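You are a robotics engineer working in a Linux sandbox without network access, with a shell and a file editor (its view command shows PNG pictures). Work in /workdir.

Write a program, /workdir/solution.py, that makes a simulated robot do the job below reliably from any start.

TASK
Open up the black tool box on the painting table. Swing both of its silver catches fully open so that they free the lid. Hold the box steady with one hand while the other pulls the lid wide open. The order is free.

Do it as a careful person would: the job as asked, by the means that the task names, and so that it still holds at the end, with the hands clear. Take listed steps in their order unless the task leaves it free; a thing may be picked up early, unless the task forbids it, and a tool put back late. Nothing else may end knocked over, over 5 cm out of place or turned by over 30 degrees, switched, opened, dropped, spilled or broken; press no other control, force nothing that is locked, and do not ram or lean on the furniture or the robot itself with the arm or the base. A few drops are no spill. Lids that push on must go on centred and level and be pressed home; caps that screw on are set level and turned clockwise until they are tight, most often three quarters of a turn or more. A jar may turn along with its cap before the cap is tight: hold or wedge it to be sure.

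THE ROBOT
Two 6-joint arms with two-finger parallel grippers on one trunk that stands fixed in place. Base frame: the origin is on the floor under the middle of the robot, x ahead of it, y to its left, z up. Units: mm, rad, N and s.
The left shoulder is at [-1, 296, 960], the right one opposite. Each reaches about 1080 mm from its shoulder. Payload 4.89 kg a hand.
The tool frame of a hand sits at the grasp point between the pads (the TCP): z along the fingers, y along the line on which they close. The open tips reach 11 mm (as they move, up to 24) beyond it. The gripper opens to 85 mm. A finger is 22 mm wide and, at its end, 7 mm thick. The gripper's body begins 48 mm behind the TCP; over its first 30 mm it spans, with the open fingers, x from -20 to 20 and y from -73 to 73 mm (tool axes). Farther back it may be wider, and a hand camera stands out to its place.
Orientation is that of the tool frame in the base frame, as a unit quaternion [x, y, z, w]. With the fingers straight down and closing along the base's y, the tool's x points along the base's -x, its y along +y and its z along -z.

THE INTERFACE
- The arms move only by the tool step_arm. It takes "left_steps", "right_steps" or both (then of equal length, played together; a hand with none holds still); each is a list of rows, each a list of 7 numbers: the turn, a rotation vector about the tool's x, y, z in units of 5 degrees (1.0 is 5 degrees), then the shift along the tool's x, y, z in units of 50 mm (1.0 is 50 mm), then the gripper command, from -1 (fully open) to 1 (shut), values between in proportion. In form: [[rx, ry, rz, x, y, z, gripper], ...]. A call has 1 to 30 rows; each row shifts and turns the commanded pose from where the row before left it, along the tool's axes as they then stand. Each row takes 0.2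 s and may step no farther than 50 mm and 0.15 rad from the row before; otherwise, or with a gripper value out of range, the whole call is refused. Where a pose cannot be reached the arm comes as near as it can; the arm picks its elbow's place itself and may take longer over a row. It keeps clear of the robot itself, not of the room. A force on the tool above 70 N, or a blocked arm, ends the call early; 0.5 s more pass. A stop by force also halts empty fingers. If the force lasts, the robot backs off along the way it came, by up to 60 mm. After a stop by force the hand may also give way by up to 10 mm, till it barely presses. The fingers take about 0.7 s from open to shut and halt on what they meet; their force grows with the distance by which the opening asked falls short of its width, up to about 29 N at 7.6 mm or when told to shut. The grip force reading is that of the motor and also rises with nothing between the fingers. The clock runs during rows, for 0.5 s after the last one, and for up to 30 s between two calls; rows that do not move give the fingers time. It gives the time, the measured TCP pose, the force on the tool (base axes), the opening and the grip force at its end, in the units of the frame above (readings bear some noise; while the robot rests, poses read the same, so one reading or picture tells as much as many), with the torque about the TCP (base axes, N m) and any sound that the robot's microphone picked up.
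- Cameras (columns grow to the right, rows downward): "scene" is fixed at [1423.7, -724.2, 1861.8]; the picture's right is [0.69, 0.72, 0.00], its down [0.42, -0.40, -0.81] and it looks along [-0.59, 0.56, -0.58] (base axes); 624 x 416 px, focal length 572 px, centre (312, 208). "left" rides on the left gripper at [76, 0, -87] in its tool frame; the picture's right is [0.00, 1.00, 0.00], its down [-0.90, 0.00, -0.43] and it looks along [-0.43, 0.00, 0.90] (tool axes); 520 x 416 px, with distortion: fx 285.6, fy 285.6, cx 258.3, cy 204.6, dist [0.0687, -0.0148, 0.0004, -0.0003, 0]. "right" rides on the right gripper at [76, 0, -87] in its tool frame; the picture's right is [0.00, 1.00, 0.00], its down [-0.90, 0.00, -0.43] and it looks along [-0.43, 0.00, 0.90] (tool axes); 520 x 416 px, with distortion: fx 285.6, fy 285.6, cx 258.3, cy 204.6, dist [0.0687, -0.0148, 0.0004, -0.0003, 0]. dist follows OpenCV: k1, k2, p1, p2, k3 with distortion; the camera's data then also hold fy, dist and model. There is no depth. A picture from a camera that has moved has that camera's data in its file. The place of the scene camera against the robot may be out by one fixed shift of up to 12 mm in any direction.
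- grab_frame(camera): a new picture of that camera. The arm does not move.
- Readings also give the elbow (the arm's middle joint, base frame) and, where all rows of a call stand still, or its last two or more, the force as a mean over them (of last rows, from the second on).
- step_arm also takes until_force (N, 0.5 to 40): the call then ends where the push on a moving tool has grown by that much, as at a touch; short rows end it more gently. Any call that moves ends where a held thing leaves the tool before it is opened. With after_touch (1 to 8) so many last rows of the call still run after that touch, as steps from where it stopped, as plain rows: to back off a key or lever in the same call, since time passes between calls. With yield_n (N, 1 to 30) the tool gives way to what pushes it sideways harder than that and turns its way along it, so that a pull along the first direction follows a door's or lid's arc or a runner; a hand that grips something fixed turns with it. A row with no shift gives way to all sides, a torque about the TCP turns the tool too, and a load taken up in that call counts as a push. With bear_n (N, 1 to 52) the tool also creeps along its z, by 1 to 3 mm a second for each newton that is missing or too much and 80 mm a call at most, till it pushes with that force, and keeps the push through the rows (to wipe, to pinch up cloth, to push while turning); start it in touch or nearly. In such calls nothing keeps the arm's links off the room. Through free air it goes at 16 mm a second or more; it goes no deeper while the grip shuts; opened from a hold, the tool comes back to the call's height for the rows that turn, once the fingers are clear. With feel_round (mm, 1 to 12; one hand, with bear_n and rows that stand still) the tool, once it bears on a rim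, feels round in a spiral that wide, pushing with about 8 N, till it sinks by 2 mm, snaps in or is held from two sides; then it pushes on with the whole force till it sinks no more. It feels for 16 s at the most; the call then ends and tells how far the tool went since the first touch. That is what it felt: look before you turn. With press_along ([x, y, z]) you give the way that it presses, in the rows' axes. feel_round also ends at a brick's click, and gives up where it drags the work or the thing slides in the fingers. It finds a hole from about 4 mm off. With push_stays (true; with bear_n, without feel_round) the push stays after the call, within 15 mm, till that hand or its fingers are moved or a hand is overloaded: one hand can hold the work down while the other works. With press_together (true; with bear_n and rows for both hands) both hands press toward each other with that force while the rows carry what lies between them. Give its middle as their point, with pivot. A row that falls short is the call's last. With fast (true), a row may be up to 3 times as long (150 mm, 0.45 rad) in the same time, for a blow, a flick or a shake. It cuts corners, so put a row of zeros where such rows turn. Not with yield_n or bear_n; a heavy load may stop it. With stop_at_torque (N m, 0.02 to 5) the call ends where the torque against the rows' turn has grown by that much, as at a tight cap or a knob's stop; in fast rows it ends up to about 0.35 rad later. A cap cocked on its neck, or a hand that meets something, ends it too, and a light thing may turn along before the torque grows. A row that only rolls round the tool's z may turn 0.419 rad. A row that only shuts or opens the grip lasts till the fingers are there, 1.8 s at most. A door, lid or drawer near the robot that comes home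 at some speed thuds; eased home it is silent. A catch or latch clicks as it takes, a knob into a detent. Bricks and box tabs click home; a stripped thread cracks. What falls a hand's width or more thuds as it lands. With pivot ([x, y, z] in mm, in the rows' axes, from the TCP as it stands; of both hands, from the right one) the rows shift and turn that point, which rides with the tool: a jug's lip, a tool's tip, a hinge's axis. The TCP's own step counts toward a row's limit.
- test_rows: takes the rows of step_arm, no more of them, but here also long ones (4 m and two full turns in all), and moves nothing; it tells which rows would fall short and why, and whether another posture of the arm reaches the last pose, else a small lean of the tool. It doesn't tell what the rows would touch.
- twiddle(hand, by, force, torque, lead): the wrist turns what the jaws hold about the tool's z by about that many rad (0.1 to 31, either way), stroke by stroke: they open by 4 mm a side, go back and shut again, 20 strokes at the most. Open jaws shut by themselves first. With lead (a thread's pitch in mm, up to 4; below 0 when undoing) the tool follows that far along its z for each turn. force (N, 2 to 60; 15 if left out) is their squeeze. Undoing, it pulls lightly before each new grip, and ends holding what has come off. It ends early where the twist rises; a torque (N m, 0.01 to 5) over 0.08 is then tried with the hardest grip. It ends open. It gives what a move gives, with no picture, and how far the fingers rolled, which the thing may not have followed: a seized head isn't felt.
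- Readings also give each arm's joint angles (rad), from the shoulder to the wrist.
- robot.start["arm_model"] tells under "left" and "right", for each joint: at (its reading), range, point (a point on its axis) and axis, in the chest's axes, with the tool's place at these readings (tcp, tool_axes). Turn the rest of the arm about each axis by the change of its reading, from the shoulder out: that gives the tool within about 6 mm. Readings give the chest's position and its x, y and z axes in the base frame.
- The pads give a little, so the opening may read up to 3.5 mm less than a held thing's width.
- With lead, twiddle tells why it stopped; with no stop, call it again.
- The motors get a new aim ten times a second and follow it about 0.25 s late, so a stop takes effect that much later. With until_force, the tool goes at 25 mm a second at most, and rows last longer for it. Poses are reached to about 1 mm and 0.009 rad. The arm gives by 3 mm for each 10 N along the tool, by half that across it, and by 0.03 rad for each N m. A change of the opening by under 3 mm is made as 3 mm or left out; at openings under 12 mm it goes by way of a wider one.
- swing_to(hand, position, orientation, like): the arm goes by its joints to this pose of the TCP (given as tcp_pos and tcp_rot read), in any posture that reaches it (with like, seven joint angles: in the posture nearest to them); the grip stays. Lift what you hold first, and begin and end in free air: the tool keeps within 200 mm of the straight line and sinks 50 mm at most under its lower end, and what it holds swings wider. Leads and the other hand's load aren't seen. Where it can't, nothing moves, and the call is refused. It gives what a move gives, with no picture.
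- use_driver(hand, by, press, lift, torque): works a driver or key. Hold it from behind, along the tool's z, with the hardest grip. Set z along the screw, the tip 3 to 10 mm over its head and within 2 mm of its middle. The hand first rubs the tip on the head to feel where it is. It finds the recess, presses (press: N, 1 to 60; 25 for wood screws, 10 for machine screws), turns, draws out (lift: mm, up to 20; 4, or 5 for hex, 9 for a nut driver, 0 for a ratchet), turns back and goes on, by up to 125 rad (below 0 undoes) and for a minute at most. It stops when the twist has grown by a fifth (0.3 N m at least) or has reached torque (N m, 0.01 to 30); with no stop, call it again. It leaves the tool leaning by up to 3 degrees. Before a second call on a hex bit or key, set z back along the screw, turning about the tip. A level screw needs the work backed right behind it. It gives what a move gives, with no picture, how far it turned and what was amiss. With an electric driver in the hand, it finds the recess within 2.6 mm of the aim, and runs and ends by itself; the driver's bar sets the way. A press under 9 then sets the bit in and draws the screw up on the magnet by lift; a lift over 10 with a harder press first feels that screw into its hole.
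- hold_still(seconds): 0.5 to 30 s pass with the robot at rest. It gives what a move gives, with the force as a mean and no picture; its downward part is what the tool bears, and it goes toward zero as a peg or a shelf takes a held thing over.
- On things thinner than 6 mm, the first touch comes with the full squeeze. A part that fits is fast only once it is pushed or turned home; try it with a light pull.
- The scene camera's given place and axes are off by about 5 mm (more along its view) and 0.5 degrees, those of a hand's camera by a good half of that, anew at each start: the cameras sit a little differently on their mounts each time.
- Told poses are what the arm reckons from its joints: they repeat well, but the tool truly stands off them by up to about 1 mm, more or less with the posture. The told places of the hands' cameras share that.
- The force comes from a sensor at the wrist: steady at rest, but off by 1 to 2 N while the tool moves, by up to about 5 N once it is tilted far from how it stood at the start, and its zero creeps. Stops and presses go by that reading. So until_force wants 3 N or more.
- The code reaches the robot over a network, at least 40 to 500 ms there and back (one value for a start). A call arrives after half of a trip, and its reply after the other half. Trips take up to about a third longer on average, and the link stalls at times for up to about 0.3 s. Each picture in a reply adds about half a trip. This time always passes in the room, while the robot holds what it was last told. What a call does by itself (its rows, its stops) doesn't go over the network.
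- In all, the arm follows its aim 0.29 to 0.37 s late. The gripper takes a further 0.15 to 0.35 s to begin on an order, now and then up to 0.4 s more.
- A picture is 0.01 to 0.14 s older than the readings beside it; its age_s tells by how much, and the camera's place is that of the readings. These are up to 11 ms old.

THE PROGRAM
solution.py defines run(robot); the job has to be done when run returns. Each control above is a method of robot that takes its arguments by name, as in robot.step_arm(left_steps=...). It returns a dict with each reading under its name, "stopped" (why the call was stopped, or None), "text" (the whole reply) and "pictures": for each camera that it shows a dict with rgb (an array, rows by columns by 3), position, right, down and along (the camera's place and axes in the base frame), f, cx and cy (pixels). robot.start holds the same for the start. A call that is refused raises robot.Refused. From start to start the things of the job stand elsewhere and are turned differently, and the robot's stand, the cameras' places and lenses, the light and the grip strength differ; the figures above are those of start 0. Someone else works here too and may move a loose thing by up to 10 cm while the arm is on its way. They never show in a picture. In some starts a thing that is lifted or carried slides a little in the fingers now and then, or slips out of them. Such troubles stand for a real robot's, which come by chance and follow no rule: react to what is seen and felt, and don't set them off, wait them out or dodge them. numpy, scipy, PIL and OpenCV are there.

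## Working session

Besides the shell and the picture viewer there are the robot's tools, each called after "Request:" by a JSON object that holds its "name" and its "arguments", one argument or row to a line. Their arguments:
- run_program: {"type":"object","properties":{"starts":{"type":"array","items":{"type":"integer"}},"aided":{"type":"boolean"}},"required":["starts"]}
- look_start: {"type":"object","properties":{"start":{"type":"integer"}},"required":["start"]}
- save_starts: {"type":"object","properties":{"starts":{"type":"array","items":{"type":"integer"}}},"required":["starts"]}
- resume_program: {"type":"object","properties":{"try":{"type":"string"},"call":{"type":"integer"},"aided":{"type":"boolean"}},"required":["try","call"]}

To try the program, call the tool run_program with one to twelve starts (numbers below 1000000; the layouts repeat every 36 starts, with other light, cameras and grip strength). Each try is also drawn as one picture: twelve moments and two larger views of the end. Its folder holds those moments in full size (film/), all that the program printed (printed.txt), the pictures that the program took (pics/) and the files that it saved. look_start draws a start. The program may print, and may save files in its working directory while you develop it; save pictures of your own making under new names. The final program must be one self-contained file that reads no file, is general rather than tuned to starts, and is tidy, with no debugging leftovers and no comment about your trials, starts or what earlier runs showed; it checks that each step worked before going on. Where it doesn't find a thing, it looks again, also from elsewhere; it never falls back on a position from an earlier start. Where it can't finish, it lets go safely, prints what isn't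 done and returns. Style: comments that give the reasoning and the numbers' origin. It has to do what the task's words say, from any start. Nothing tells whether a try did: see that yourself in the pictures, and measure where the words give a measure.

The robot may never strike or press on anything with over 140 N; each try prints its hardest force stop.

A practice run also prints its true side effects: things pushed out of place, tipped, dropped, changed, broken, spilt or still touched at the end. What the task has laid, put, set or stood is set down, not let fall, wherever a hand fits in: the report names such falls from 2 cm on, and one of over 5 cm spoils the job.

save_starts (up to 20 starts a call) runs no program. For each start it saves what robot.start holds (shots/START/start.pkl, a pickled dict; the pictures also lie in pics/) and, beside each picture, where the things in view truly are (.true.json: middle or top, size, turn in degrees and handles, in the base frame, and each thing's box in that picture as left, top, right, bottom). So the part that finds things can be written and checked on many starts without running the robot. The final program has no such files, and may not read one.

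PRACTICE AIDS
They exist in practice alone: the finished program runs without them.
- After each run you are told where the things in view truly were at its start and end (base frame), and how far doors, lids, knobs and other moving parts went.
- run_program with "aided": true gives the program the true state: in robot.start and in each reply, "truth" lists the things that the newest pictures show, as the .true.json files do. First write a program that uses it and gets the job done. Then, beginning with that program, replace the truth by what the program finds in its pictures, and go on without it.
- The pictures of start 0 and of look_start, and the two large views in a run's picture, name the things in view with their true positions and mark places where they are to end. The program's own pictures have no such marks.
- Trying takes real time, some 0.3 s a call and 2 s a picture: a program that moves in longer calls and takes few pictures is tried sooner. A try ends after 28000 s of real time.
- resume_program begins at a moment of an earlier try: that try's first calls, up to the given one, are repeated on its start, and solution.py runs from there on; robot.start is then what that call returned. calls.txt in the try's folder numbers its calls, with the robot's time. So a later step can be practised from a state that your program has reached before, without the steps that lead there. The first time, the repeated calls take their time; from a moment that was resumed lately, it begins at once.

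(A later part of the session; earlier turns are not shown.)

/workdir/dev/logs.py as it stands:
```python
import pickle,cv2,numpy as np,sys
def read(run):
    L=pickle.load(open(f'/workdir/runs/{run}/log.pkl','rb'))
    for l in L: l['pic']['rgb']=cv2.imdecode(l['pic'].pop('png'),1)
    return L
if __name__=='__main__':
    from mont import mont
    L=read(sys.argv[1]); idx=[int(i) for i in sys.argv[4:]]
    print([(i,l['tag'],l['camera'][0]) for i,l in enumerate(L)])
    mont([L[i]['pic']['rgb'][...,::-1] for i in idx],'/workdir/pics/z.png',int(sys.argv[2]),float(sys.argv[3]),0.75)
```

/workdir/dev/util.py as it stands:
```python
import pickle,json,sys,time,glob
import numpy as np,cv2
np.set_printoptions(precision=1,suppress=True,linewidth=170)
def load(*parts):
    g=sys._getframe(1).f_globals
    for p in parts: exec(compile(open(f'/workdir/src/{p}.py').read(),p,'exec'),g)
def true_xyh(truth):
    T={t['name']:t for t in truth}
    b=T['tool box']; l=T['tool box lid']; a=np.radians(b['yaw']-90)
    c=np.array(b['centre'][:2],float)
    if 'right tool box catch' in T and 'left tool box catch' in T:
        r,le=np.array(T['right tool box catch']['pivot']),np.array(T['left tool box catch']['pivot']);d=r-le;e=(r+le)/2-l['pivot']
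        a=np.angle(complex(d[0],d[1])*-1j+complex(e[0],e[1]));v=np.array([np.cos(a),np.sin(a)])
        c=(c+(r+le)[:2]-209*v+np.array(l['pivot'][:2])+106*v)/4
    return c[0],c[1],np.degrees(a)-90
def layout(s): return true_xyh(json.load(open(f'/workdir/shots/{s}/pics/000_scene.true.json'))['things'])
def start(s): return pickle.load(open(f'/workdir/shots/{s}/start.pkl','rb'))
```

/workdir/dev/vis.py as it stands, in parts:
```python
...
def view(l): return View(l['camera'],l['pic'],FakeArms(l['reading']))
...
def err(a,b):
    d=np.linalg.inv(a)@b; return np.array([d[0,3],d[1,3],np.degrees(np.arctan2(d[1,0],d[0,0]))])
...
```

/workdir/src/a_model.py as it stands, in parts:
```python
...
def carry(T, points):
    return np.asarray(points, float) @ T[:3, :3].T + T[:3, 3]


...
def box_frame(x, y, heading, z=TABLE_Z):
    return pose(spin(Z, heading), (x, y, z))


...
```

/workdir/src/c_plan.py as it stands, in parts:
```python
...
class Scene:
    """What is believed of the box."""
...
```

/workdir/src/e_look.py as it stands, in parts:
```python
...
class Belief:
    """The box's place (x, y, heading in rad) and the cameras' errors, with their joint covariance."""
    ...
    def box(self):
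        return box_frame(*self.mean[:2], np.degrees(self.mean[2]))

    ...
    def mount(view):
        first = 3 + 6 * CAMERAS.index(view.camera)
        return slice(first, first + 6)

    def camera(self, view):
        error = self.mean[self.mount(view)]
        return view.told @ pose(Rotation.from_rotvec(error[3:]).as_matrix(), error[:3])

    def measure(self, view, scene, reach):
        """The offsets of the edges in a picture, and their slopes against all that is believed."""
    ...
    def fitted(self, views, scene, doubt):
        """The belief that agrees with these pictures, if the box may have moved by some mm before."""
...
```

Request:
{"name": "run_program", "arguments": {
  "starts": [114,117,120,126,128,130,133,134,136,140,141,143]
}}

```text
start 114: the program ran to its end; ended at 354 s after 128 calls; force stops 0; side effects: none; picture: runs/027_start114/film.png
truly, at the start (base frame, mm): left tool box catch middle [891.0, -230.0, 1046.0], turned to 0.0 degrees (shut 0.0, open 70.0); right tool box catch middle [847.0, 24.0, 1046.0], turned to 0.0 degrees (shut 0.0, open 70.0); tool box middle [758.0, -122.0, 961.0], turned 100.0 degrees; tool box lid middle [761.0, -122.0, 1086.0], turned to -0.0 degrees (shut 0.0, open 105.0)
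truly, at the end (base frame, mm): left tool box catch middle [917.0, -232.0, 1014.0], turned to 70.0 degrees (shut 0.0, open 70.0); right tool box catch middle [879.0, 23.0, 1014.0], turned to 69.7 degrees (shut 0.0, open 70.0); tool box middle [756.0, -126.0, 962.0], turned 99.0 degrees; tool box lid middle [584.0, -152.0, 1139.0], turned to 105.0 degrees (shut 0.0, open 105.0)
truly, parts that move: left tool box catch turns from 0 (shut) to 70 (open) degrees: 0 at the start, 0 to 70 on the way, 70 at the end; right tool box catch turns from 0 (shut) to 70 (open) degrees: 0 at the start, 0 to 69.7 on the way, 69.7 at the end; tool box lid turns from 0 (shut) to 105 (open) degrees: -0 at the start, -0 to 105 on the way, 105 at the end
> survey 58.9  [ 758.6 -123.4  -80.2] 123/151/0 47/47/0 83/85/0 88/108/0 85/101/0 130/142/0 142/148/0 
> follow 75.1 True [-0.2 -0.3 -0.1] 190/239/0 
> follow 82.5 True [-0.1 -0.   0. ] 159/205/0 
r press -0.7 F[1 -1 42] w0; l tab -1.7 F[-4 -1 25] w0; l snap 5.6 F[-1 5 24] w0; l freed 5.7 F[-1 8 10] w0; l stop -1.0 F[-5 -1 16] w0
> follow 139.5 True [-0.3  0.4 -0.1] 211/239/0 
> follow 161.9 True [-1.6  1.5 -0.4] 259/306/0 
> follow 179.7 True [0.2 0.1 0.1] 166/207/0 
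> follow 187.1 True [0.  0.2 0. ] 130/155/0 
l press -0.0 F[-3 -1 41] w0; r tab -1.2 F[1 2 25] w0; r snap 9.4 F[1 11 21] w0; r freed -6.8 F[1 9 5] w0; r stop -2.8 F[-1 -2 16] w0
> follow 244.9 True [-0.3 -0.3 -0.2] 199/233/0 
> follow 266.6 True [ 2.9 -0.2 -1. ] 251/294/0 
lid 5.5 right [-0.7 -0.1 -0.7] holder [-230.   72.] [ 0.8  0.5 -0.3] [0.2 0.1 1. ] 19
> follow 283.3 True [-0.1 -0.   0.1] 180/204/0 
r engaged F[-2 -2 1] w22; l brace F[-8 -5 -1] w0; r ajar F[2 3 -8] w22; l ajar F[-10 -5 -1] w0; l rim 0.2 F[-5 -2 20] w0
r leg F[-3 6 -6] w22; l 104 F[-4 -2 21] w0
r leg F[-2 5 -1] w22; l 104 F[-4 -5 19] w0
> see_lid 352.6  [0. 0. 0.] 168/290/22 273/405/10 105.0
The catches and the lid are open.

start 117: the program ran to its end; ended at 260 s after 97 calls; force stops 0; side effects: none; picture: runs/027_start117/film.png
truly, at the start (base frame, mm): left tool box catch middle [684.0, 279.0, 1046.0], turned to 0.0 degrees (shut 0.0, open 70.0); right tool box catch middle [861.0, 93.0, 1046.0], turned to 0.0 degrees (shut 0.0, open 70.0); tool box middle [854.0, 264.0, 961.0], turned -46.0 degrees; tool box lid middle [852.0, 262.0, 1086.0], turned to -0.0 degrees (shut 0.0, open 105.0)
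truly, at the end (base frame, mm): left tool box catch middle [665.0, 259.0, 1014.0], turned to 70.0 degrees (shut 0.0, open 70.0); right tool box catch middle [845.0, 75.0, 1014.0], turned to 70.0 degrees (shut 0.0, open 70.0); tool box middle [857.0, 267.0, 962.0], turned -46.0 degrees; tool box lid middle [982.0, 390.0, 1139.0], turned to 105.0 degrees (shut 0.0, open 105.0)
truly, parts that move: left tool box catch turns from 0 (shut) to 70 (open) degrees: 0 at the start, 0 to 70 on the way, 70 at the end; right tool box catch turns from 0 (shut) to 70 (open) degrees: 0 at the start, 0 to 70 on the way, 70 at the end; tool box lid turns from 0 (shut) to 105 (open) degrees: -0 at the start, -0 to 105 on the way, 105 at the end; hot-air gun switch turns from 0 (shut) to 50 (open) degrees: -0 at the start, -0 to -0 on the way, -0 at the end
> survey 52.9  [855.2 264.4 133.7] 133/148/0 81/89/0 22/22/0 72/88/0 73/96/0 161/165/0 159/163/0 
> follow 64.4 True [-0.3  0.1  0. ] 120/154/0 
> follow 70.4 True [0.2 0.1 0. ] 106/134/0 
l press -0.8 F[-4 -2 42] w0; r tab -2.8 F[-3 1 25] w0; r snap 9.9 F[1 11 23] w0; r freed -1.5 F[1 13 9] w0; r stop 3.3 F[-1 1 16] w0
> follow 126.5 True [0.8 0.1 0. ] 172/209/0 
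> follow 132.6 True [0.1 0.1 0. ] 141/171/0 
l press -0.5 F[-1 -1 42] w0; r tab -3.7 F[0 -1 25] w0; r snap 11.2 F[0 10 23] w0; r freed 0.2 F[0 13 10] w0; r stop 2.0 F[-1 1 17] w0
lid 6.6 left (-20, (12, 0, 15), 180) holder [-195.  100.] [ 0.  -1.  -0.3] [-1. -0.  0.] 12
> follow 195.6 True [-0.5 -0.1 -0.1] 196/249/0 
l engaged F[0 4 0] w84; r brace F[-3 5 -1] w0; l ajar F[1 4 -4] w84; r ajar F[-3 5 -1] w0; r rim 4.4 F[-4 -1 19] w0
l leg F[2 4 4] w13; r 104 F[-4 1 20] w0
l leg F[3 2 3] w12; r 104 F[-4 2 20] w0
> see_lid 259.8  [-0.  0. -0.] 124/263/37 306/383/0 105.0
The catches and the lid are open.

start 120: the program ran to its end; ended at 256 s after 95 calls; force stops 0; side effects: none; picture: runs/027_start120/film.png
truly, at the start (base frame, mm): left tool box catch middle [833.0, 110.0, 1046.0], turned to 0.0 degrees (shut 0.0, open 70.0); right tool box catch middle [826.0, 368.0, 1046.0], turned to 0.0 degrees (shut 0.0, open 70.0); tool box middle [717.0, 236.0, 961.0], turned 92.0 degrees; tool box lid middle [720.0, 236.0, 1086.0], turned to -0.0 degrees (shut 0.0, open 105.0)
truly, at the end (base frame, mm): left tool box catch middle [862.0, 110.0, 1014.0], turned to 70.0 degrees (shut 0.0, open 70.0); right tool box catch middle [856.0, 367.0, 1014.0], turned to 70.0 degrees (shut 0.0, open 70.0); tool box middle [716.0, 235.0, 962.0], turned 91.0 degrees; tool box lid middle [541.0, 231.0, 1139.0], turned to 105.0 degrees (shut 0.0, open 105.0)
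truly, parts that move: left tool box catch turns from 0 (shut) to 70 (open) degrees: 0 at the start, 0 to 70 on the way, 70 at the end; right tool box catch turns from 0 (shut) to 70 (open) degrees: 0 at the start, 0 to 70 on the way, 70 at the end; tool box lid turns from 0 (shut) to 105 (open) degrees: -0 at the start, -0 to 105 on the way, 105 at the end; hot-air gun switch turns from 0 (shut) to 50 (open) degrees: -0 at the start, -0 to -0 on the way, -0 at the end
> survey 54.1  [715.9 235.8 -88.4] 125/142/0 104/105/0 37/37/0 108/136/0 104/132/0 74/138/0 113/138/0 
> follow 65.8 True [0.1 0.1 0. ] 143/190/0 
> follow 72.1 True [-0.1 -0.  -0. ] 110/131/0 
r press -0.1 F[0 1 42] w0; l tab -1.5 F[-1 1 26] w0; l snap 7.2 F[0 8 22] w0; l freed -1.7 F[-1 10 7] w0; l stop -3.3 F[-1 -3 16] w0
> follow 128.0 True [0.9 0.5 0. ] 143/195/0 
> follow 134.2 True [-0.1  0.1  0.1] 109/135/0 
r press -0.2 F[-1 2 42] w0; l tab -2.4 F[0 1 26] w0; l snap 7.4 F[2 9 24] w0; l freed 3.2 F[1 9 9] w0; l stop -0.8 F[-1 -1 16] w0
lid 6.8 right [-0.8 -0.1 -0.6] holder [-230.   35.] [ 1.   0.  -0.3] [0.3 0.  1. ] 17
> follow 192.9 True [-0.3 -0.6 -0. ] 165/187/0 
r engaged F[0 -1 0] w22; l brace F[-5 2 0] w0; r ajar F[8  1 -10] w22; l ajar F[-8 1 1] w0; l rim -0.7 F[0 1 20] w0
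r leg F[0  2 -14] w22; l 104 F[0 0 20] w0
r leg F[0  7 -11] w22; l 104 F[1 -1 20] w0
> see_lid 254.9  [ 0. -0. -0.] 119/255/41 242/363/19 105.0
The catches and the lid are open.

start 126: the program ran to its end; ended at 306 s after 111 calls; force stops 0; side effects: none; picture: runs/027_start126/film.png
truly, at the start (base frame, mm): left tool box catch middle [752.0, -282.0, 1046.0], turned to 0.0 degrees (shut 0.0, open 70.0); right tool box catch middle [948.0, -115.0, 1046.0], turned to 0.0 degrees (shut 0.0, open 70.0); tool box middle [777.0, -113.0, 961.0], turned 40.0 degrees; tool box lid middle [779.0, -116.0, 1086.0], turned to -0.0 degrees (shut 0.0, open 105.0)
truly, at the end (base frame, mm): left tool box catch middle [726.0, -298.0, 1014.0], turned to 70.0 degrees (shut 0.0, open 70.0); right tool box catch middle [956.0, -182.0, 1014.0], turned to 70.0 degrees (shut 0.0, open 70.0); tool box middle [777.0, -112.0, 962.0], turned 27.0 degrees; tool box lid middle [698.0, 44.0, 1139.0], turned to 105.0 degrees (shut 0.0, open 105.0)
truly, parts that move: left tool box catch turns from 0 (shut) to 70 (open) degrees: 0 at the start, 0 to 70 on the way, 70 at the end; right tool box catch turns from 0 (shut) to 70 (open) degrees: 0 at the start, 0 to 70 on the way, 70 at the end; tool box lid turns from 0 (shut) to 105 (open) degrees: -0 at the start, -0 to 105 on the way, 105 at the end
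> survey 57.6  [ 778.  -113.3 -139.6] 109/159/0 38/38/0 43/49/0 140/158/0 142/154/0 85/89/0 87/99/0 
> follow 69.0 True [0.  0.1 0. ] 160/188/0 
> follow 76.3 True [ 0.2  0.  -0. ] 124/148/0 
l press -0.2 F[-3 5 42] w0; r tab -1.4 F[-4 3 26] w0; r snap 7.9 F[-7 10 22] w0; r freed -6.9 F[-6 11 6] w0; r stop -2.0 F[-3 0 15] w0
> follow 137.6 True [ 0.1 -0.1  0. ] 152/224/0 
> follow 144.8 True [-0.2  0.  -0. ] 134/177/0 
l press -2.4 F[-1 4 43] w0; r tab -0.7 F[1 0 24] w0; r snap 6.9 F[-1 7 24] w0; r freed 5.5 F[-2 9 9] w0; r stop -2.8 F[2 -2 15] w0
> follow 200.1 True [ 0.2 -0.1 -0. ] 193/233/0 
> follow 226.6 True [ 0.2  1.  -0.4] 192/248/0 
lid 6.7 left [-0.8  0.  -0.6] holder [195. 100.] [-0.2 -0.9 -0.3] [-0.1 -0.3  1. ] 12
> follow 242.6 True [ 0.3 -0.2  0. ] 173/198/0 
l engaged F[0 -3 -2] w22; r brace F[1 4 -2] w0; l ajar F[0 -4 -10] w22; r ajar F[0 1 -2] w0; r rim -0.7 F[-1 -2 20] w0
l leg F[-4 2 -1] w22; r 104 F[-1 -2 20] w0
l leg F[-6 -4 -2] w22; r 104 F[0 -2 20] w0
> see_lid 304.9  [-0.  0.  0.] 141/246/5 281/387/1 105.0
The catches and the lid are open.

start 128: the program ran to its end; ended at 333 s after 128 calls; force stops 0; side effects: none; picture: runs/027_start128/film.png
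truly, at the start (base frame, mm): left tool box catch middle [904.0, -133.0, 1046.0], turned to 0.0 degrees (shut 0.0, open 70.0); right tool box catch middle [810.0, 107.0, 1046.0], turned to 0.0 degrees (shut 0.0, open 70.0); tool box middle [752.0, -54.0, 961.0], turned 111.0 degrees; tool box lid middle [755.0, -53.0, 1086.0], turned to -0.0 degrees (shut 0.0, open 105.0)
truly, at the end (base frame, mm): left tool box catch middle [922.0, -142.0, 1014.0], turned to 70.0 degrees (shut 0.0, open 70.0); right tool box catch middle [856.0, 107.0, 1014.0], turned to 70.0 degrees (shut 0.0, open 70.0); tool box middle [750.0, -54.0, 962.0], turned 105.0 degrees; tool box lid middle [581.0, -99.0, 1139.0], turned to 105.0 degrees (shut 0.0, open 105.0)
truly, parts that move: left tool box catch turns from 0 (shut) to 70 (open) degrees: 0 at the start, 0 to 70 on the way, 70 at the end; right tool box catch turns from 0 (shut) to 70 (open) degrees: 0 at the start, 0 to 70 on the way, 70 at the end; tool box lid turns from 0 (shut) to 105 (open) degrees: -0 at the start, -0 to 105 on the way, 105 at the end
> survey 54.0  [751.6 -51.1 -68.4] 145/150/0 31/35/0 59/60/0 76/91/0 48/80/0 113/139/0 131/147/0 
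> follow 68.8 True [ 0.1 -0.7  0.2] 183/233/0 
> follow 74.9 True [ 0.   0.2 -0. ] 151/197/0 
r press 0.2 F[0 1 43] w0; l tab -2.3 F[0 1 26] w0; l snap 4.8 F[0 6 24] w0; l freed 5.9 F[1 9 9] w0; l stop -4.9 F[-1 -3 16] w0
> follow 128.2 True [-0.2  0.2 -0. ] 248/258/0 
> follow 151.4 True [-0.8 -1.7  0.3] 283/299/0 
> follow 167.1 True [-0.1 -0.1  0. ] 182/207/0 
> follow 173.3 True [-0.  -0.1  0. ] 140/163/0 
l press -0.3 F[0 1 42] w0; r tab -1.7 F[0 -1 26] w0; r snap 8.6 F[-1 8 22] w0; r freed -3.6 F[-1 5 5] w0; r stop -3.9 F[-1 -1 15] w0
> follow 228.9 True [ 0.3  0.  -0. ] 269/280/0 
> follow 249.7 True [-0.2 -1.4  0.4] 287/298/0 
lid 5.2 right [-0.7 -0.1 -0.7] holder [-230.   72.] [ 0.8  0.5 -0.3] [0.2 0.1 1. ] 19
> follow 264.5 True [-0.1 -0.1  0.1] 177/191/0 
r engaged F[0 -5 4] w22; l brace F[0 0 -3] w0; r ajar F[-2 0 -5] w22; l ajar F[0 0 -3] w0; l rim 0.9 F[1 3 19] w0
r leg F[-1 0 -2] w22; l 104 F[1 4 21] w0
r leg F[-5 -7 -1] w22; l 104 F[2 4 20] w0
> see_lid 332.9  [-0.  0. -0.] 195/271/48 301/374/9 105.0
The catches and the lid are open.

start 130: the program ran to its end; ended at 256 s after 95 calls; force stops 0; side effects: none; picture: runs/027_start130/film.png
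truly, at the start (base frame, mm): left tool box catch middle [837.0, 431.0, 1046.0], turned to 0.0 degrees (shut 0.0, open 70.0); right tool box catch middle [604.0, 321.0, 1046.0], turned to 0.0 degrees (shut 0.0, open 70.0); tool box middle [768.0, 274.0, 961.0], turned -155.0 degrees; tool box lid middle [767.0, 277.0, 1086.0], turned to -0.0 degrees (shut 0.0, open 105.0)
truly, at the end (base frame, mm): left tool box catch middle [825.0, 458.0, 1014.0], turned to 70.0 degrees (shut 0.0, open 70.0); right tool box catch middle [592.0, 347.0, 1014.0], turned to 70.0 degrees (shut 0.0, open 70.0); tool box middle [770.0, 273.0, 962.0], turned -155.0 degrees; tool box lid middle [845.0, 115.0, 1139.0], turned to 105.0 degrees (shut 0.0, open 105.0)
truly, parts that move: left tool box catch turns from 0 (shut) to 70 (open) degrees: 0 at the start, 0 to 70 on the way, 70 at the end; right tool box catch turns from 0 (shut) to 70 (open) degrees: 0 at the start, 0 to 70 on the way, 70 at the end; tool box lid turns from 0 (shut) to 105 (open) degrees: -0 at the start, -0 to 105 on the way, 105 at the end; hot-air gun switch turns from 0 (shut) to 50 (open) degrees: -0 at the start, -0 to -0 on the way, -0 at the end
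> survey 53.5  [768.2 273.4  25.2] 141/146/0 95/112/0 3/3/0 93/99/0 94/103/0 68/87/0 82/102/0 
> follow 64.4 True [-0.6 -0.3  0.1] 173/205/0 
> follow 70.4 True [ 0.  -0.1  0. ] 141/158/0 
r press -0.7 F[4 2 42] w0; l tab -0.2 F[-4 1 26] w0; l snap 3.9 F[-1 5 24] w0; l freed 1.4 F[0 0 1] w0; l stop -3.3 F[0 0 18] w0
> follow 123.9 True [ 0.2  0.8 -0.1] 129/164/0 
> follow 129.9 True [ 0.1 -0.7  0.1] 86/104/0 
r press -0.9 F[5 0 42] w0; l tab -1.6 F[-1 0 27] w0; l snap 5.1 F[-1 5 26] w0; l freed 6.8 F[0 8 9] w0; l stop -4.5 F[0 1 17] w0
lid 6.5 left (30, (12, 0, 15), 0) holder [-230.   72.] [ 1.   0.  -0.3] [ 0. -1.  0.] 14
> follow 191.7 True [ 0.1  0.  -0.1] 160/182/0 
l engaged F[1 0 -1] w84; r brace F[-1 1 -2] w0; l ajar F[-1 -1 -4] w84; r ajar F[-3 1 -3] w0; r rim 4.4 F[2 2 19] w0
l leg F[7 0 8] w13; r 104 F[1 0 21] w0
l leg F[8 -3 8] w11; r 104 F[2 2 21] w0
> see_lid 255.8  [ 0. -0. -0.] 140/237/33 315/390/0 105.0
The catches and the lid are open.

start 133: the program ran to its end; ended at 248 s after 94 calls; force stops 0; side effects: none; picture: runs/027_start133/film.png
truly, at the start (base frame, mm): left tool box catch middle [629.0, 249.0, 1046.0], turned to 0.0 degrees (shut 0.0, open 70.0); right tool box catch middle [883.0, 205.0, 1046.0], turned to 0.0 degrees (shut 0.0, open 70.0); tool box middle [775.0, 338.0, 961.0], turned -10.0 degrees; tool box lid middle [774.0, 335.0, 1086.0], turned to -0.0 degrees (shut 0.0, open 105.0)
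truly, at the end (base frame, mm): left tool box catch middle [624.0, 219.0, 1014.0], turned to 70.0 degrees (shut 0.0, open 70.0); right tool box catch middle [878.0, 175.0, 1014.0], turned to 70.0 degrees (shut 0.0, open 70.0); tool box middle [775.0, 338.0, 962.0], turned -10.0 degrees; tool box lid middle [805.0, 511.0, 1139.0], turned to 105.0 degrees (shut 0.0, open 105.0)
truly, parts that move: left tool box catch turns from 0 (shut) to 70 (open) degrees: 0 at the start, 0 to 70 on the way, 70 at the end; right tool box catch turns from 0 (shut) to 70 (open) degrees: 0 at the start, 0 to 70 on the way, 70 at the end; tool box lid turns from 0 (shut) to 105 (open) degrees: -0 at the start, -0 to 105 on the way, 105 at the end; hot-air gun switch turns from 0 (shut) to 50 (open) degrees: -0 at the start, -0 to -0 on the way, -0 at the end
> survey 54.3  [775.  337.4 170.2] 150/151/0 79/86/0 0/0/0 85/92/0 90/90/0 129/138/0 140/150/0 
> follow 64.0 True [-0.3 -0.3  0.1] 172/178/0 
> follow 70.2 True [ 0.4  0.1 -0.1] 118/126/0 
l press -0.7 F[-2 -2 42] w0; r tab -2.1 F[-2 -1 26] w0; r snap 10.3 F[0 9 21] w0; r freed -0.3 F[3 11 10] w0; r stop 2.9 F[-2 -3 17] w0
> follow 124.4 True [-0.3  0.3 -0.1] 188/206/0 
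> follow 130.6 True [ 0.1  0.  -0.1] 140/144/0 
l press -0.5 F[3 0 42] w0; r tab -3.4 F[-2 -2 26] w0; r snap 10.6 F[2 9 23] w0; r freed -2.2 F[3 11 8] w0; r stop -4.7 F[0 0 15] w0
lid 6.7 left [-0.5  0.  -0.9] holder [195. 100.] [ 0.  -1.  -0.3] [-1. -0.  0.] 12
> follow 188.9 True [0.1 0.  0.2] 169/177/0 
l engaged F[1 -3 -1] w22; r brace F[2 8 1] w0; l ajar F[-3 -4 -8] w22; r ajar F[3 6 1] w0; r rim 4.3 F[0 -2 19] w0
l leg F[3 3 -8] w22; r 104 F[-1 -2 19] w0
l leg F[4 -2 -1] w22; r 104 F[-1 -3 19] w0
> see_lid 247.4  [0. 0. 0.] 83/213/26 313/376/0 105.0
The catches and the lid are open.

start 134: the program ran to its end; ended at 258 s after 98 calls; force stops 0; side effects: none; picture: runs/027_start134/film.png
truly, at the start (base frame, mm): left tool box catch middle [731.0, -207.0, 1046.0], turned to 0.0 degrees (shut 0.0, open 70.0); right tool box catch middle [986.0, -173.0, 1046.0], turned to 0.0 degrees (shut 0.0, open 70.0); tool box middle [844.0, -78.0, 961.0], turned 7.0 degrees; tool box lid middle [844.0, -81.0, 1086.0], turned to -0.0 degrees (shut 0.0, open 105.0)
truly, at the end (base frame, mm): left tool box catch middle [733.0, -234.0, 1014.0], turned to 70.0 degrees (shut 0.0, open 70.0); right tool box catch middle [988.0, -200.0, 1014.0], turned to 70.0 degrees (shut 0.0, open 70.0); tool box middle [842.0, -75.0, 962.0], turned 7.0 degrees; tool box lid middle [819.0, 99.0, 1139.0], turned to 105.0 degrees (shut 0.0, open 105.0)
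truly, parts that move: left tool box catch turns from 0 (shut) to 70 (open) degrees: 0 at the start, 0 to 70 on the way, 70 at the end; right tool box catch turns from 0 (shut) to 70 (open) degrees: 0 at the start, 0 to 70 on the way, 70 at the end; tool box lid turns from 0 (shut) to 105 (open) degrees: -0 at the start, -0 to 105 on the way, 105 at the end
> survey 50.8  [ 845.1  -78.  -172.5] 148/149/0 48/49/0 41/43/0 63/98/0 71/103/0 62/67/0 69/70/0 
> follow 64.2 True [-0.3  0.2 -0. ] 138/178/0 
> follow 70.1 True [-0.4 -0.   0. ] 120/136/0 
l press -0.8 F[-10  4 42] w0; r tab -3.7 F[-3 -1 25] w0; r snap 11.4 F[-3 10 20] w0; r freed -10.1 F[0 13 5] w0; r stop 3.8 F[1 -1 16] w0
> follow 128.9 True [ 0.8 -0.1  0. ] 184/206/0 
> follow 134.8 True [-0.1  0.  -0. ] 136/159/0 
l press -0.5 F[-3 2 41] w0; r tab -0.2 F[1 0 25] w0; r snap 5.1 F[1 5 24] w0; r freed 7.0 F[0 8 9] w0; r stop -2.7 F[2 -1 15] w0
lid 6.5 left [-0.8 -0.1 -0.6] holder [195. 100.] [ 0.  -0.9 -0.4] [-1. -0.  0.] 12
> follow 197.8 True [ 0.3 -0.1 -0.1] 184/197/0 
l engaged F[-2 -1 1] w22; r brace F[0 6 -2] w0; l ajar F[-2 -1 -12] w22; r ajar F[0 4 -2] w0; r rim 5.1 F[0 -2 19] w0
l leg F[-2  5 -13] w22; r 104 F[0 -4 19] w0
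l leg F[0 0 -5] w22; r 104 F[-2 -4 21] w0
> see_lid 257.7  [ 0.  0. -0.] 144/241/17 340/386/0 105.0
The catches and the lid are open.

start 136: the program ran to its end; ended at 258 s after 96 calls; force stops 0; side effects: none; picture: runs/027_start136/film.png
truly, at the start (base frame, mm): left tool box catch middle [703.0, -50.0, 1046.0], turned to 0.0 degrees (shut 0.0, open 70.0); right tool box catch middle [727.0, -307.0, 1046.0], turned to 0.0 degrees (shut 0.0, open 70.0); tool box middle [827.0, -168.0, 961.0], turned -85.0 degrees; tool box lid middle [824.0, -168.0, 1086.0], turned to -0.0 degrees (shut 0.0, open 105.0)
truly, at the end (base frame, mm): left tool box catch middle [679.0, -50.0, 1014.0], turned to 70.0 degrees (shut 0.0, open 70.0); right tool box catch middle [699.0, -307.0, 1014.0], turned to 70.0 degrees (shut 0.0, open 70.0); tool box middle [832.0, -168.0, 962.0], turned -86.0 degrees; tool box lid middle [1006.0, -155.0, 1139.0], turned to 105.0 degrees (shut 0.0, open 105.0)
truly, parts that move: left tool box catch turns from 0 (shut) to 70 (open) degrees: 0 at the start, 0 to 70 on the way, 70 at the end; right tool box catch turns from 0 (shut) to 70 (open) degrees: 0 at the start, 0 to 70 on the way, 70 at the end; tool box lid turns from 0 (shut) to 105 (open) degrees: -0 at the start, -0 to 105 on the way, 105 at the end
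> survey 54.9  [ 828.  -167.7   95.3] 65/66/0 31/35/0 96/96/0 122/131/0 119/131/0 117/145/0 129/148/0 
> follow 72.0 True [-0.2  0.1 -0. ] 189/213/0 
> follow 78.4 True [ 0.1  0.1 -0.1] 116/128/0 
r press -0.6 F[2 -5 42] w0; l tab -3.7 F[-7 -3 27] w0; l snap 13.5 F[-2 10 22] w0; l freed -4.6 F[-2 11 7] w0; l stop 4.0 F[-5 -1 16] w0
> follow 130.4 True [ 0.1  0.9 -0.2] 103/123/0 
> follow 136.5 True [ 0.1  0.3 -0.1] 76/92/0 
r press -0.4 F[3 -3 43] w0; l tab -1.8 F[1 1 27] w0; l snap 3.9 F[1 5 26] w0; l freed -11.7 F[0 0 0] w0; l stop -4.7 F[0 0 15] w0
lid 7.5 right (10, (4, -8, 15), 180) holder [195. 100.] [ 0.  -1.  -0.3] [ 1.  0. -0.] 12
> follow 198.4 True [ 0.  -0.9  0.2] 192/225/0 
r engaged F[4 1 -1] w84; l brace F[-3 5 -2] w0; r ajar F[4 2 -3] w84; l ajar F[-4 2 -2] w0; l rim 4.8 F[-6 -1 20] w0
r leg F[3 3 3] w13; l 104 F[-6 -1 20] w0
r leg F[-3 0 6] w11; l 104 F[-5 -1 20] w0
> see_lid 257.0  [ 0.  0. -0.] 127/189/0 257/288/0 105.0
The catches and the lid are open.

start 140: the program ran to its end; ended at 317 s after 129 calls; force stops 0; side effects: none; picture: runs/027_start140/film.png
truly, at the start (base frame, mm): left tool box catch middle [758.0, -2.0, 1046.0], turned to 0.0 degrees (shut 0.0, open 70.0); right tool box catch middle [982.0, 123.0, 1046.0], turned to 0.0 degrees (shut 0.0, open 70.0); tool box middle [815.0, 159.0, 961.0], turned 29.0 degrees; tool box lid middle [817.0, 156.0, 1086.0], turned to -0.0 degrees (shut 0.0, open 105.0)
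truly, at the end (base frame, mm): left tool box catch middle [769.0, -27.0, 1014.0], turned to 70.0 degrees (shut 0.0, open 70.0); right tool box catch middle [993.0, 100.0, 1014.0], turned to 70.0 degrees (shut 0.0, open 70.0); tool box middle [810.0, 162.0, 962.0], turned 30.0 degrees; tool box lid middle [724.0, 314.0, 1139.0], turned to 105.0 degrees (shut 0.0, open 105.0)
truly, parts that move: left tool box catch turns from 0 (shut) to 70 (open) degrees: 0 at the start, 0 to 70 on the way, 70 at the end; right tool box catch turns from 0 (shut) to 70 (open) degrees: 0 at the start, 0 to 70 on the way, 70 at the end; tool box lid turns from 0 (shut) to 105 (open) degrees: -0 at the start, -0 to 105 on the way, 105 at the end; hot-air gun switch turns from 0 (shut) to 50 (open) degrees: -0 at the start, -0 to -0 on the way, -0 at the end
> survey 52.1  [ 815.9  159.4 -150.8] 128/143/0 83/89/0 22/38/0 104/135/0 113/136/0 64/113/0 89/128/0 
> follow 64.3 True [0.1 0.1 0. ] 168/187/0 
> follow 85.4 True [-2.9 -0.4  0. ] 207/230/0 
> follow 96.6 True [0.5 0.  0. ] 148/163/0 
> follow 102.4 True [ 0.3 -0.4  0.2] 105/114/0 
l press -0.0 F[-1 4 41] w0; r tab -1.1 F[-6 0 26] w0; r snap 8.4 F[-5 8 23] w0; r freed 0.3 F[-2 10 8] w0; r stop -4.0 F[-2 -1 17] w0
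> follow 157.6 True [ 0.6  0.5 -0.1] 89/121/0 
> follow 163.4 True [0.1 0.2 0. ] 72/104/0 
l press 0.1 F[0 0 41] w0; r tab -0.3 F[-1 2 26] w0; r snap 4.4 F[1 6 25] w0; r freed 6.3 F[-1 11 10] w0; r stop -2.4 F[2 1 16] w0
> follow 216.2 True [-0.6 -0.4 -0.1] 165/185/0 
> follow 238.0 True [ 3.8 -0.2 -0.3] 189/231/0 
lid 6.6 left [-0.6 -0.1 -0.8] holder [230.  72.] [-1.   0.  -0.3] [-0.  1.  0.] 14
> follow 257.3 True [ 0.3 -0.1  0.1] 173/208/0 
l engaged F[0 -1 3] w22; r brace F[-1 -2 -3] w0; l ajar F[-3 1 -7] w22; r ajar F[5 -1 -3] w0; r rim 5.1 F[-2 -1 19] w0
l leg F[2  5 -12] w22; r 104 F[-2 0 21] w0
l leg F[4 3 0] w22; r 104 F[-2 0 20] w0
> see_lid 316.5  [ 0.  0. -0.] 144/233/24 268/364/0 105.0
The catches and the lid are open.

start 141: the program ran to its end; ended at 249 s after 96 calls; force stops 0; side effects: none; picture: runs/027_start141/film.png
truly, at the start (base frame, mm): left tool box catch middle [711.0, -184.0, 1046.0], turned to 0.0 degrees (shut 0.0, open 70.0); right tool box catch middle [678.0, -439.0, 1046.0], turned to 0.0 degrees (shut 0.0, open 70.0); tool box middle [806.0, -326.0, 961.0], turned -97.0 degrees; tool box lid middle [803.0, -326.0, 1086.0], turned to -0.0 degrees (shut 0.0, open 105.0)
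truly, at the end (base frame, mm): left tool box catch middle [686.0, -179.0, 1014.0], turned to 70.0 degrees (shut 0.0, open 70.0); right tool box catch middle [649.0, -434.0, 1014.0], turned to 70.0 degrees (shut 0.0, open 70.0); tool box middle [809.0, -327.0, 962.0], turned -98.0 degrees; tool box lid middle [983.0, -352.0, 1139.0], turned to 105.0 degrees (shut 0.0, open 105.0)
truly, parts that move: left tool box catch turns from 0 (shut) to 70 (open) degrees: 0 at the start, 0 to 70 on the way, 70 at the end; right tool box catch turns from 0 (shut) to 70 (open) degrees: 0 at the start, 0 to 70 on the way, 70 at the end; tool box lid turns from 0 (shut) to 105 (open) degrees: -0 at the start, -0 to 105 on the way, 105 at the end
> survey 53.2  [ 804.4 -326.2   82.5] 107/121/0 0/0/0 132/134/0 121/121/0 125/131/0 115/142/0 121/143/0 
> follow 62.3 True [-0.2  1.1  0.2] 109/169/0 
> follow 68.2 True [-0. -0. -0.] 74/103/0 
l press -1.7 F[-5 -6 41] w0; r tab -0.3 F[0 3 27] w0; r snap 3.3 F[-1 7 27] w0; r freed 6.3 F[0 9 9] w0; r stop -2.3 F[0 0 15] w0
> follow 121.5 True [ 0.4 -0.6 -0.2] 117/136/0 
> follow 127.3 True [-0.2  0.1  0. ] 83/103/0 
r press -2.6 F[1 -1 42] w0; l tab -0.9 F[-2 -3 27] w0; l snap 10.5 F[2 8 22] w0; l freed 0.1 F[2 9 7] w0; l stop -4.0 F[-1 -8 17] w0
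lid 7.6 right (10, (4, -8, 15), 180) holder [195. 100.] [ 0.  -1.  -0.3] [ 1.  0. -0.] 12
> follow 191.7 True [ 0.5 -0.1 -0. ] 186/231/0 
r engaged F[1 3 5] w83; l brace F[1 3 0] w0; r ajar F[1 4 4] w84; l ajar F[1 1 0] w0; l rim 4.0 F[0 -3 20] w0
r leg F[1 6 11] w13; l 104 F[1 0 19] w0
r leg F[-1 2 15] w11; l 104 F[1 0 19] w0
> see_lid 248.6  [0. 0. 0.] 111/205/17 245/307/8 105.0
The catches and the lid are open.

start 143: the program ran to its end; ended at 292 s after 96 calls; force stops 0; side effects: none; picture: runs/027_start143/film.png
truly, at the start (base frame, mm): left tool box catch middle [757.0, 362.0, 1046.0], turned to 0.0 degrees (shut 0.0, open 70.0); right tool box catch middle [576.0, 178.0, 1046.0], turned to 0.0 degrees (shut 0.0, open 70.0); tool box middle [747.0, 191.0, 961.0], turned -134.0 degrees; tool box lid middle [745.0, 193.0, 1086.0], turned to -0.0 degrees (shut 0.0, open 105.0)
truly, at the end (base frame, mm): left tool box catch middle [736.0, 384.0, 1014.0], turned to 70.0 degrees (shut 0.0, open 70.0); right tool box catch middle [557.0, 199.0, 1014.0], turned to 70.0 degrees (shut 0.0, open 70.0); tool box middle [750.0, 192.0, 962.0], turned -134.0 degrees; tool box lid middle [875.0, 70.0, 1139.0], turned to 105.0 degrees (shut 0.0, open 105.0)
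truly, parts that move: left tool box catch turns from 0 (shut) to 70 (open) degrees: 0 at the start, 0 to 70 on the way, 70 at the end; right tool box catch turns from 0 (shut) to 70 (open) degrees: 0 at the start, 0 to 70 on the way, 70 at the end; tool box lid turns from 0 (shut) to 105 (open) degrees: -0 at the start, -0 to 105 on the way, 105 at the end
> survey 61.2  [747.6 191.2  45.7] 143/144/0 93/101/0 25/25/0 100/128/0 104/136/0 63/113/0 113/113/0 
> follow 76.1 True [-0.1  0.1 -0.1] 185/212/0 
> follow 84.6 True [-0.2  0.1 -0. ] 140/159/0 
r press -0.3 F[2 1 43] w0; l tab -0.6 F[-1 4 27] w0; l snap 1.3 F[-2 5 27] w0; l freed 8.2 F[-3 11 11] w0; l stop -3.0 F[1 -1 16] w0
> follow 146.2 True [-0.4 -0.9  0.2] 145/169/0 
> follow 154.8 True [-0.   0.2 -0. ] 113/132/0 
r press -0.4 F[6 -1 42] w0; l tab -0.7 F[-3 1 27] w0; l snap 4.8 F[-1 6 28] w0; l freed -12.9 F[-1 -1 -1] w0; l stop -3.4 F[1 -1 17] w0
lid 7.8 left (5, (4, -8, 15), 0) holder [-230.   72.] [ 1.   0.  -0.3] [ 0. -1.  0.] 14
> follow 222.8 True [ 0.1  0.1 -0.1] 163/186/0 
l engaged F[-5 3 -2] w84; r brace F[-2 2 1] w0; l ajar F[-4 1 -5] w84; r ajar F[-5 3 0] w0; r rim 4.8 F[1 1 21] w0
l leg F[-2 3 2] w13; r 104 F[0 0 19] w0
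l leg F[2 1 3] w12; r 104 F[2 2 19] w0
> see_lid 289.4  [ 0.  0. -0.] 120/225/39 301/368/0 105.0
The catches and the lid are open.
```

View /workdir/runs/027_start128/film.png

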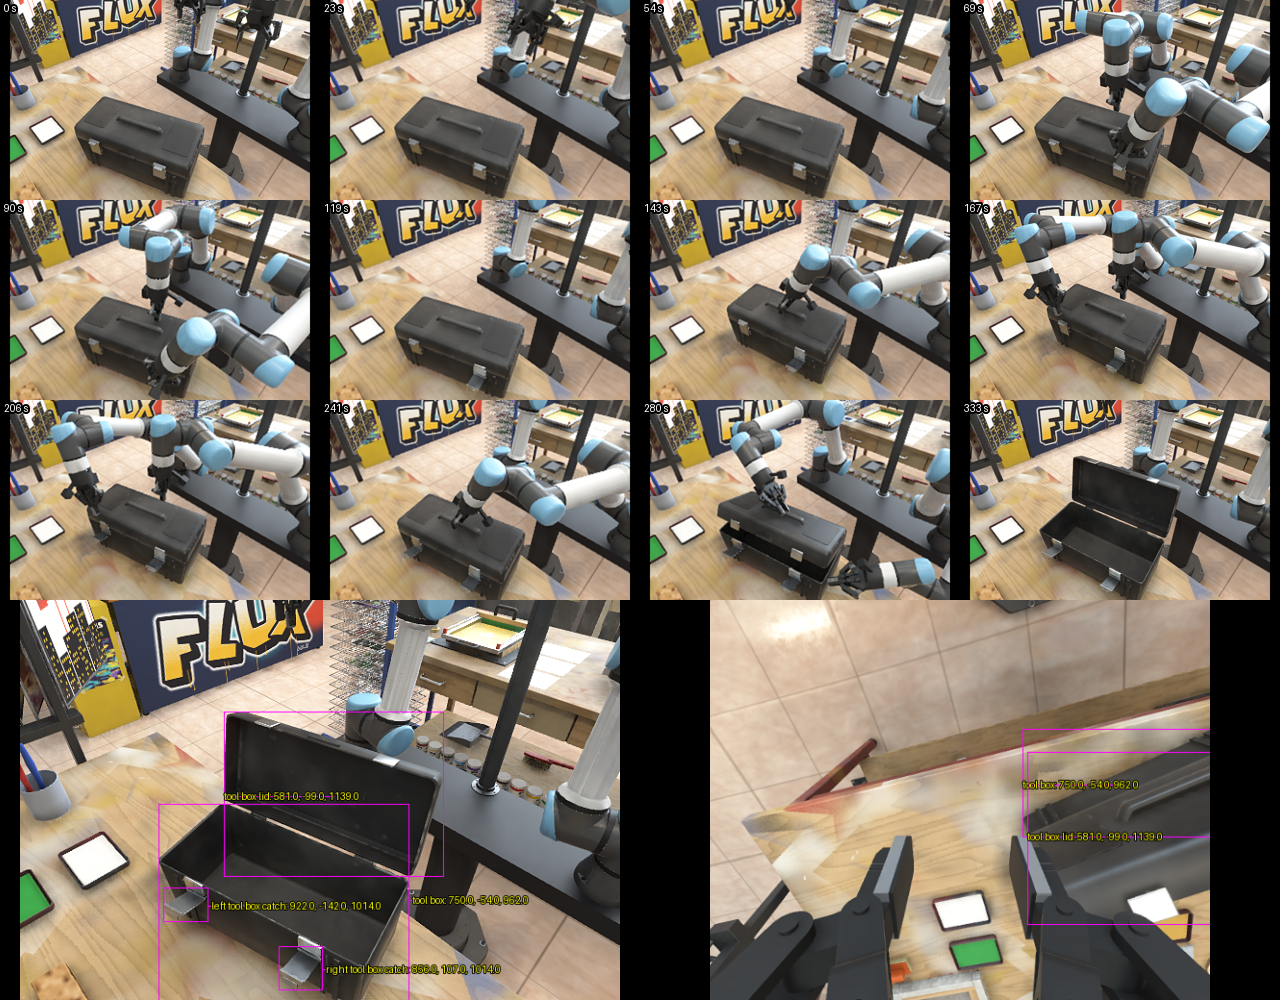

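```bash
cd /workdir/dev && cat > t.py <<'E'
from vis import *
np.set_printoptions(precision=1)
E=[]
for r in sorted(p.split('/')[-2] for p in glob.glob('/workdir/runs/027_*/log.pkl')):
    L=read(r); sc=Scene(box_frame(*layout(int(r[-3:])%36))); out=[]
    vs=[view(l) for l in L[:7]]
    for v in vs[3:]:
        b=Belief(sc.box); b.covariance*=9; b=b.fitted([v],sc,.01).fitted([v],sc,.01)
        o=b.measure(v,sc,5)[0]; m=b.mean[b.mount(v)]
        T=b.camera(v); p=carry(np.linalg.inv(v.told),sc.box[:3,3]+200*Z); d=carry(np.linalg.inv(T),sc.box[:3,3]+200*Z)-p
        out.append('%.2f %s r%.2f'%(1.48*np.nanmedian(np.abs(o)),np.round(d,1),m[5]*57.3))
    b=Belief(sc.box).fitted(vs,sc,20); e=np.r_[(b.box-sc.box)[:2,3],err(sc.box,b.box)[2]]; E.append(e)
    print(r[-3:],e,' | '.join(out))
np.set_printoptions(precision=2); print(np.mean(E,0),np.std(E,0))
E
python3 t.py
```

```text
114 [ 0.3 -1.6  0.1] 0.46 [-5.9 -3.5  9.5] r0.14 | 0.23 [ 1.9 -0.6 -3.4] r0.41 | 0.31 [ 5.  -1.6  0.9] r0.05 | 0.27 [2.6 0.  1.5] r0.08
117 [1.3 0.6 0.1] 0.20 [-0.3 -1.3 -2.1] r0.05 | 0.24 [ 1.5  1.5 -1.5] r0.07 | 0.26 [-0.8 -4.2  5.6] r0.33 | 0.24 [ 1.3 -4.4  5.4] r0.29
120 [-1.  -0.4 -0.2] 0.16 [0.  2.  3.4] r-0.12 | 0.19 [-0.9  3.8  3.1] r-0.09 | 0.21 [-0.8  5.1 -0.3] r-0.24 | 0.16 [-2.3 -0.2 -1.6] r-0.30
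126 [ 1.  -0.5 -0. ] 0.39 [ 0.6  2.5 -1. ] r-0.09 | 0.44 [ 3.2  2.6 -0.9] r-0.10 | 0.33 [1.1 1.  0.8] r0.32 | 0.33 [2.9 1.1 0.8] r0.28
128 [-0.7  3.   0.2] 0.41 [-2.8  0.7  6.7] r-0.27 | 0.37 [0.9 0.9 3.8] r-0.24 | 0.52 [ 1.4  5.4 -0.8] r0.23 | 0.47 [ 5.9  0.8 -1. ] r0.32
130 [ 0.3 -0.8 -0. ] 0.15 [-3.8 -1.9 -2.8] r-0.17 | 0.18 [-2.3 -1.1 -3.6] r-0.16 | 0.23 [ 2.6 -1.8 -0.9] r0.12 | 0.42 [ 1.5 -1.6 -1.5] r0.11
133 [ 0.2 -0.3 -0.1] 0.25 [-0.7 -0.2 -6.6] r-0.20 | 0.20 [ 0.4 -1.  -6.7] r-0.13 | 0.23 [1.1 0.8 1. ] r0.10 | 0.24 [0.3 1.4 0.7] r0.16
134 [ 1.2  0.3 -0.1] 0.59 [-1.1 -2.4 16.1] r0.37 | 0.19 [-1.2  3.2  6.6] r0.05 | 0.21 [-5.1  3.5 -1.4] r-0.06 | 0.21 [-1.2  3.8 -2.3] r-0.14
136 [ 1.1  0.3 -0.2] 0.28 [ 1.8 -5.8  1.3] r-0.40 | 0.30 [ 2.9 -5.9  1.2] r-0.34 | 0.44 [-1.4 -2.7  0.1] r0.03 | 0.36 [ 0.3 -0.8  0.4] r0.05
140 [ 0.7  1.  -0.1] 0.20 [-1.9  1.  -0.1] r-0.43 | 0.26 [-0.1 -0.3  0.1] r-0.41 | 0.45 [ 0.5  1.8 -2.1] r0.07 | 0.35 [-2.8 -2.1 -2.4] r0.07
141 [-1.1 -0.2 -0.1] 0.16 [-5.  -3.8 -7.3] r-0.35 | 0.20 [-3.5 -0.9 -7. ] r-0.37 | 0.24 [ 3.4  0.1 -4.3] r0.21 | 0.32 [ 0.6 -0.8 -4.5] r0.23
143 [ 0.6  0.2 -0. ] 0.15 [ 0.1 -2.4 -0.1] r-0.20 | 0.14 [ 0.9 -2.7 -0. ] r-0.27 | 0.28 [-1.5  2.6 -2.5] r0.12 | 0.26 [ 4.3  2.5 -2.9] r-0.01
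[ 0.32  0.15 -0.03] [0.82 1.08 0.12]
```

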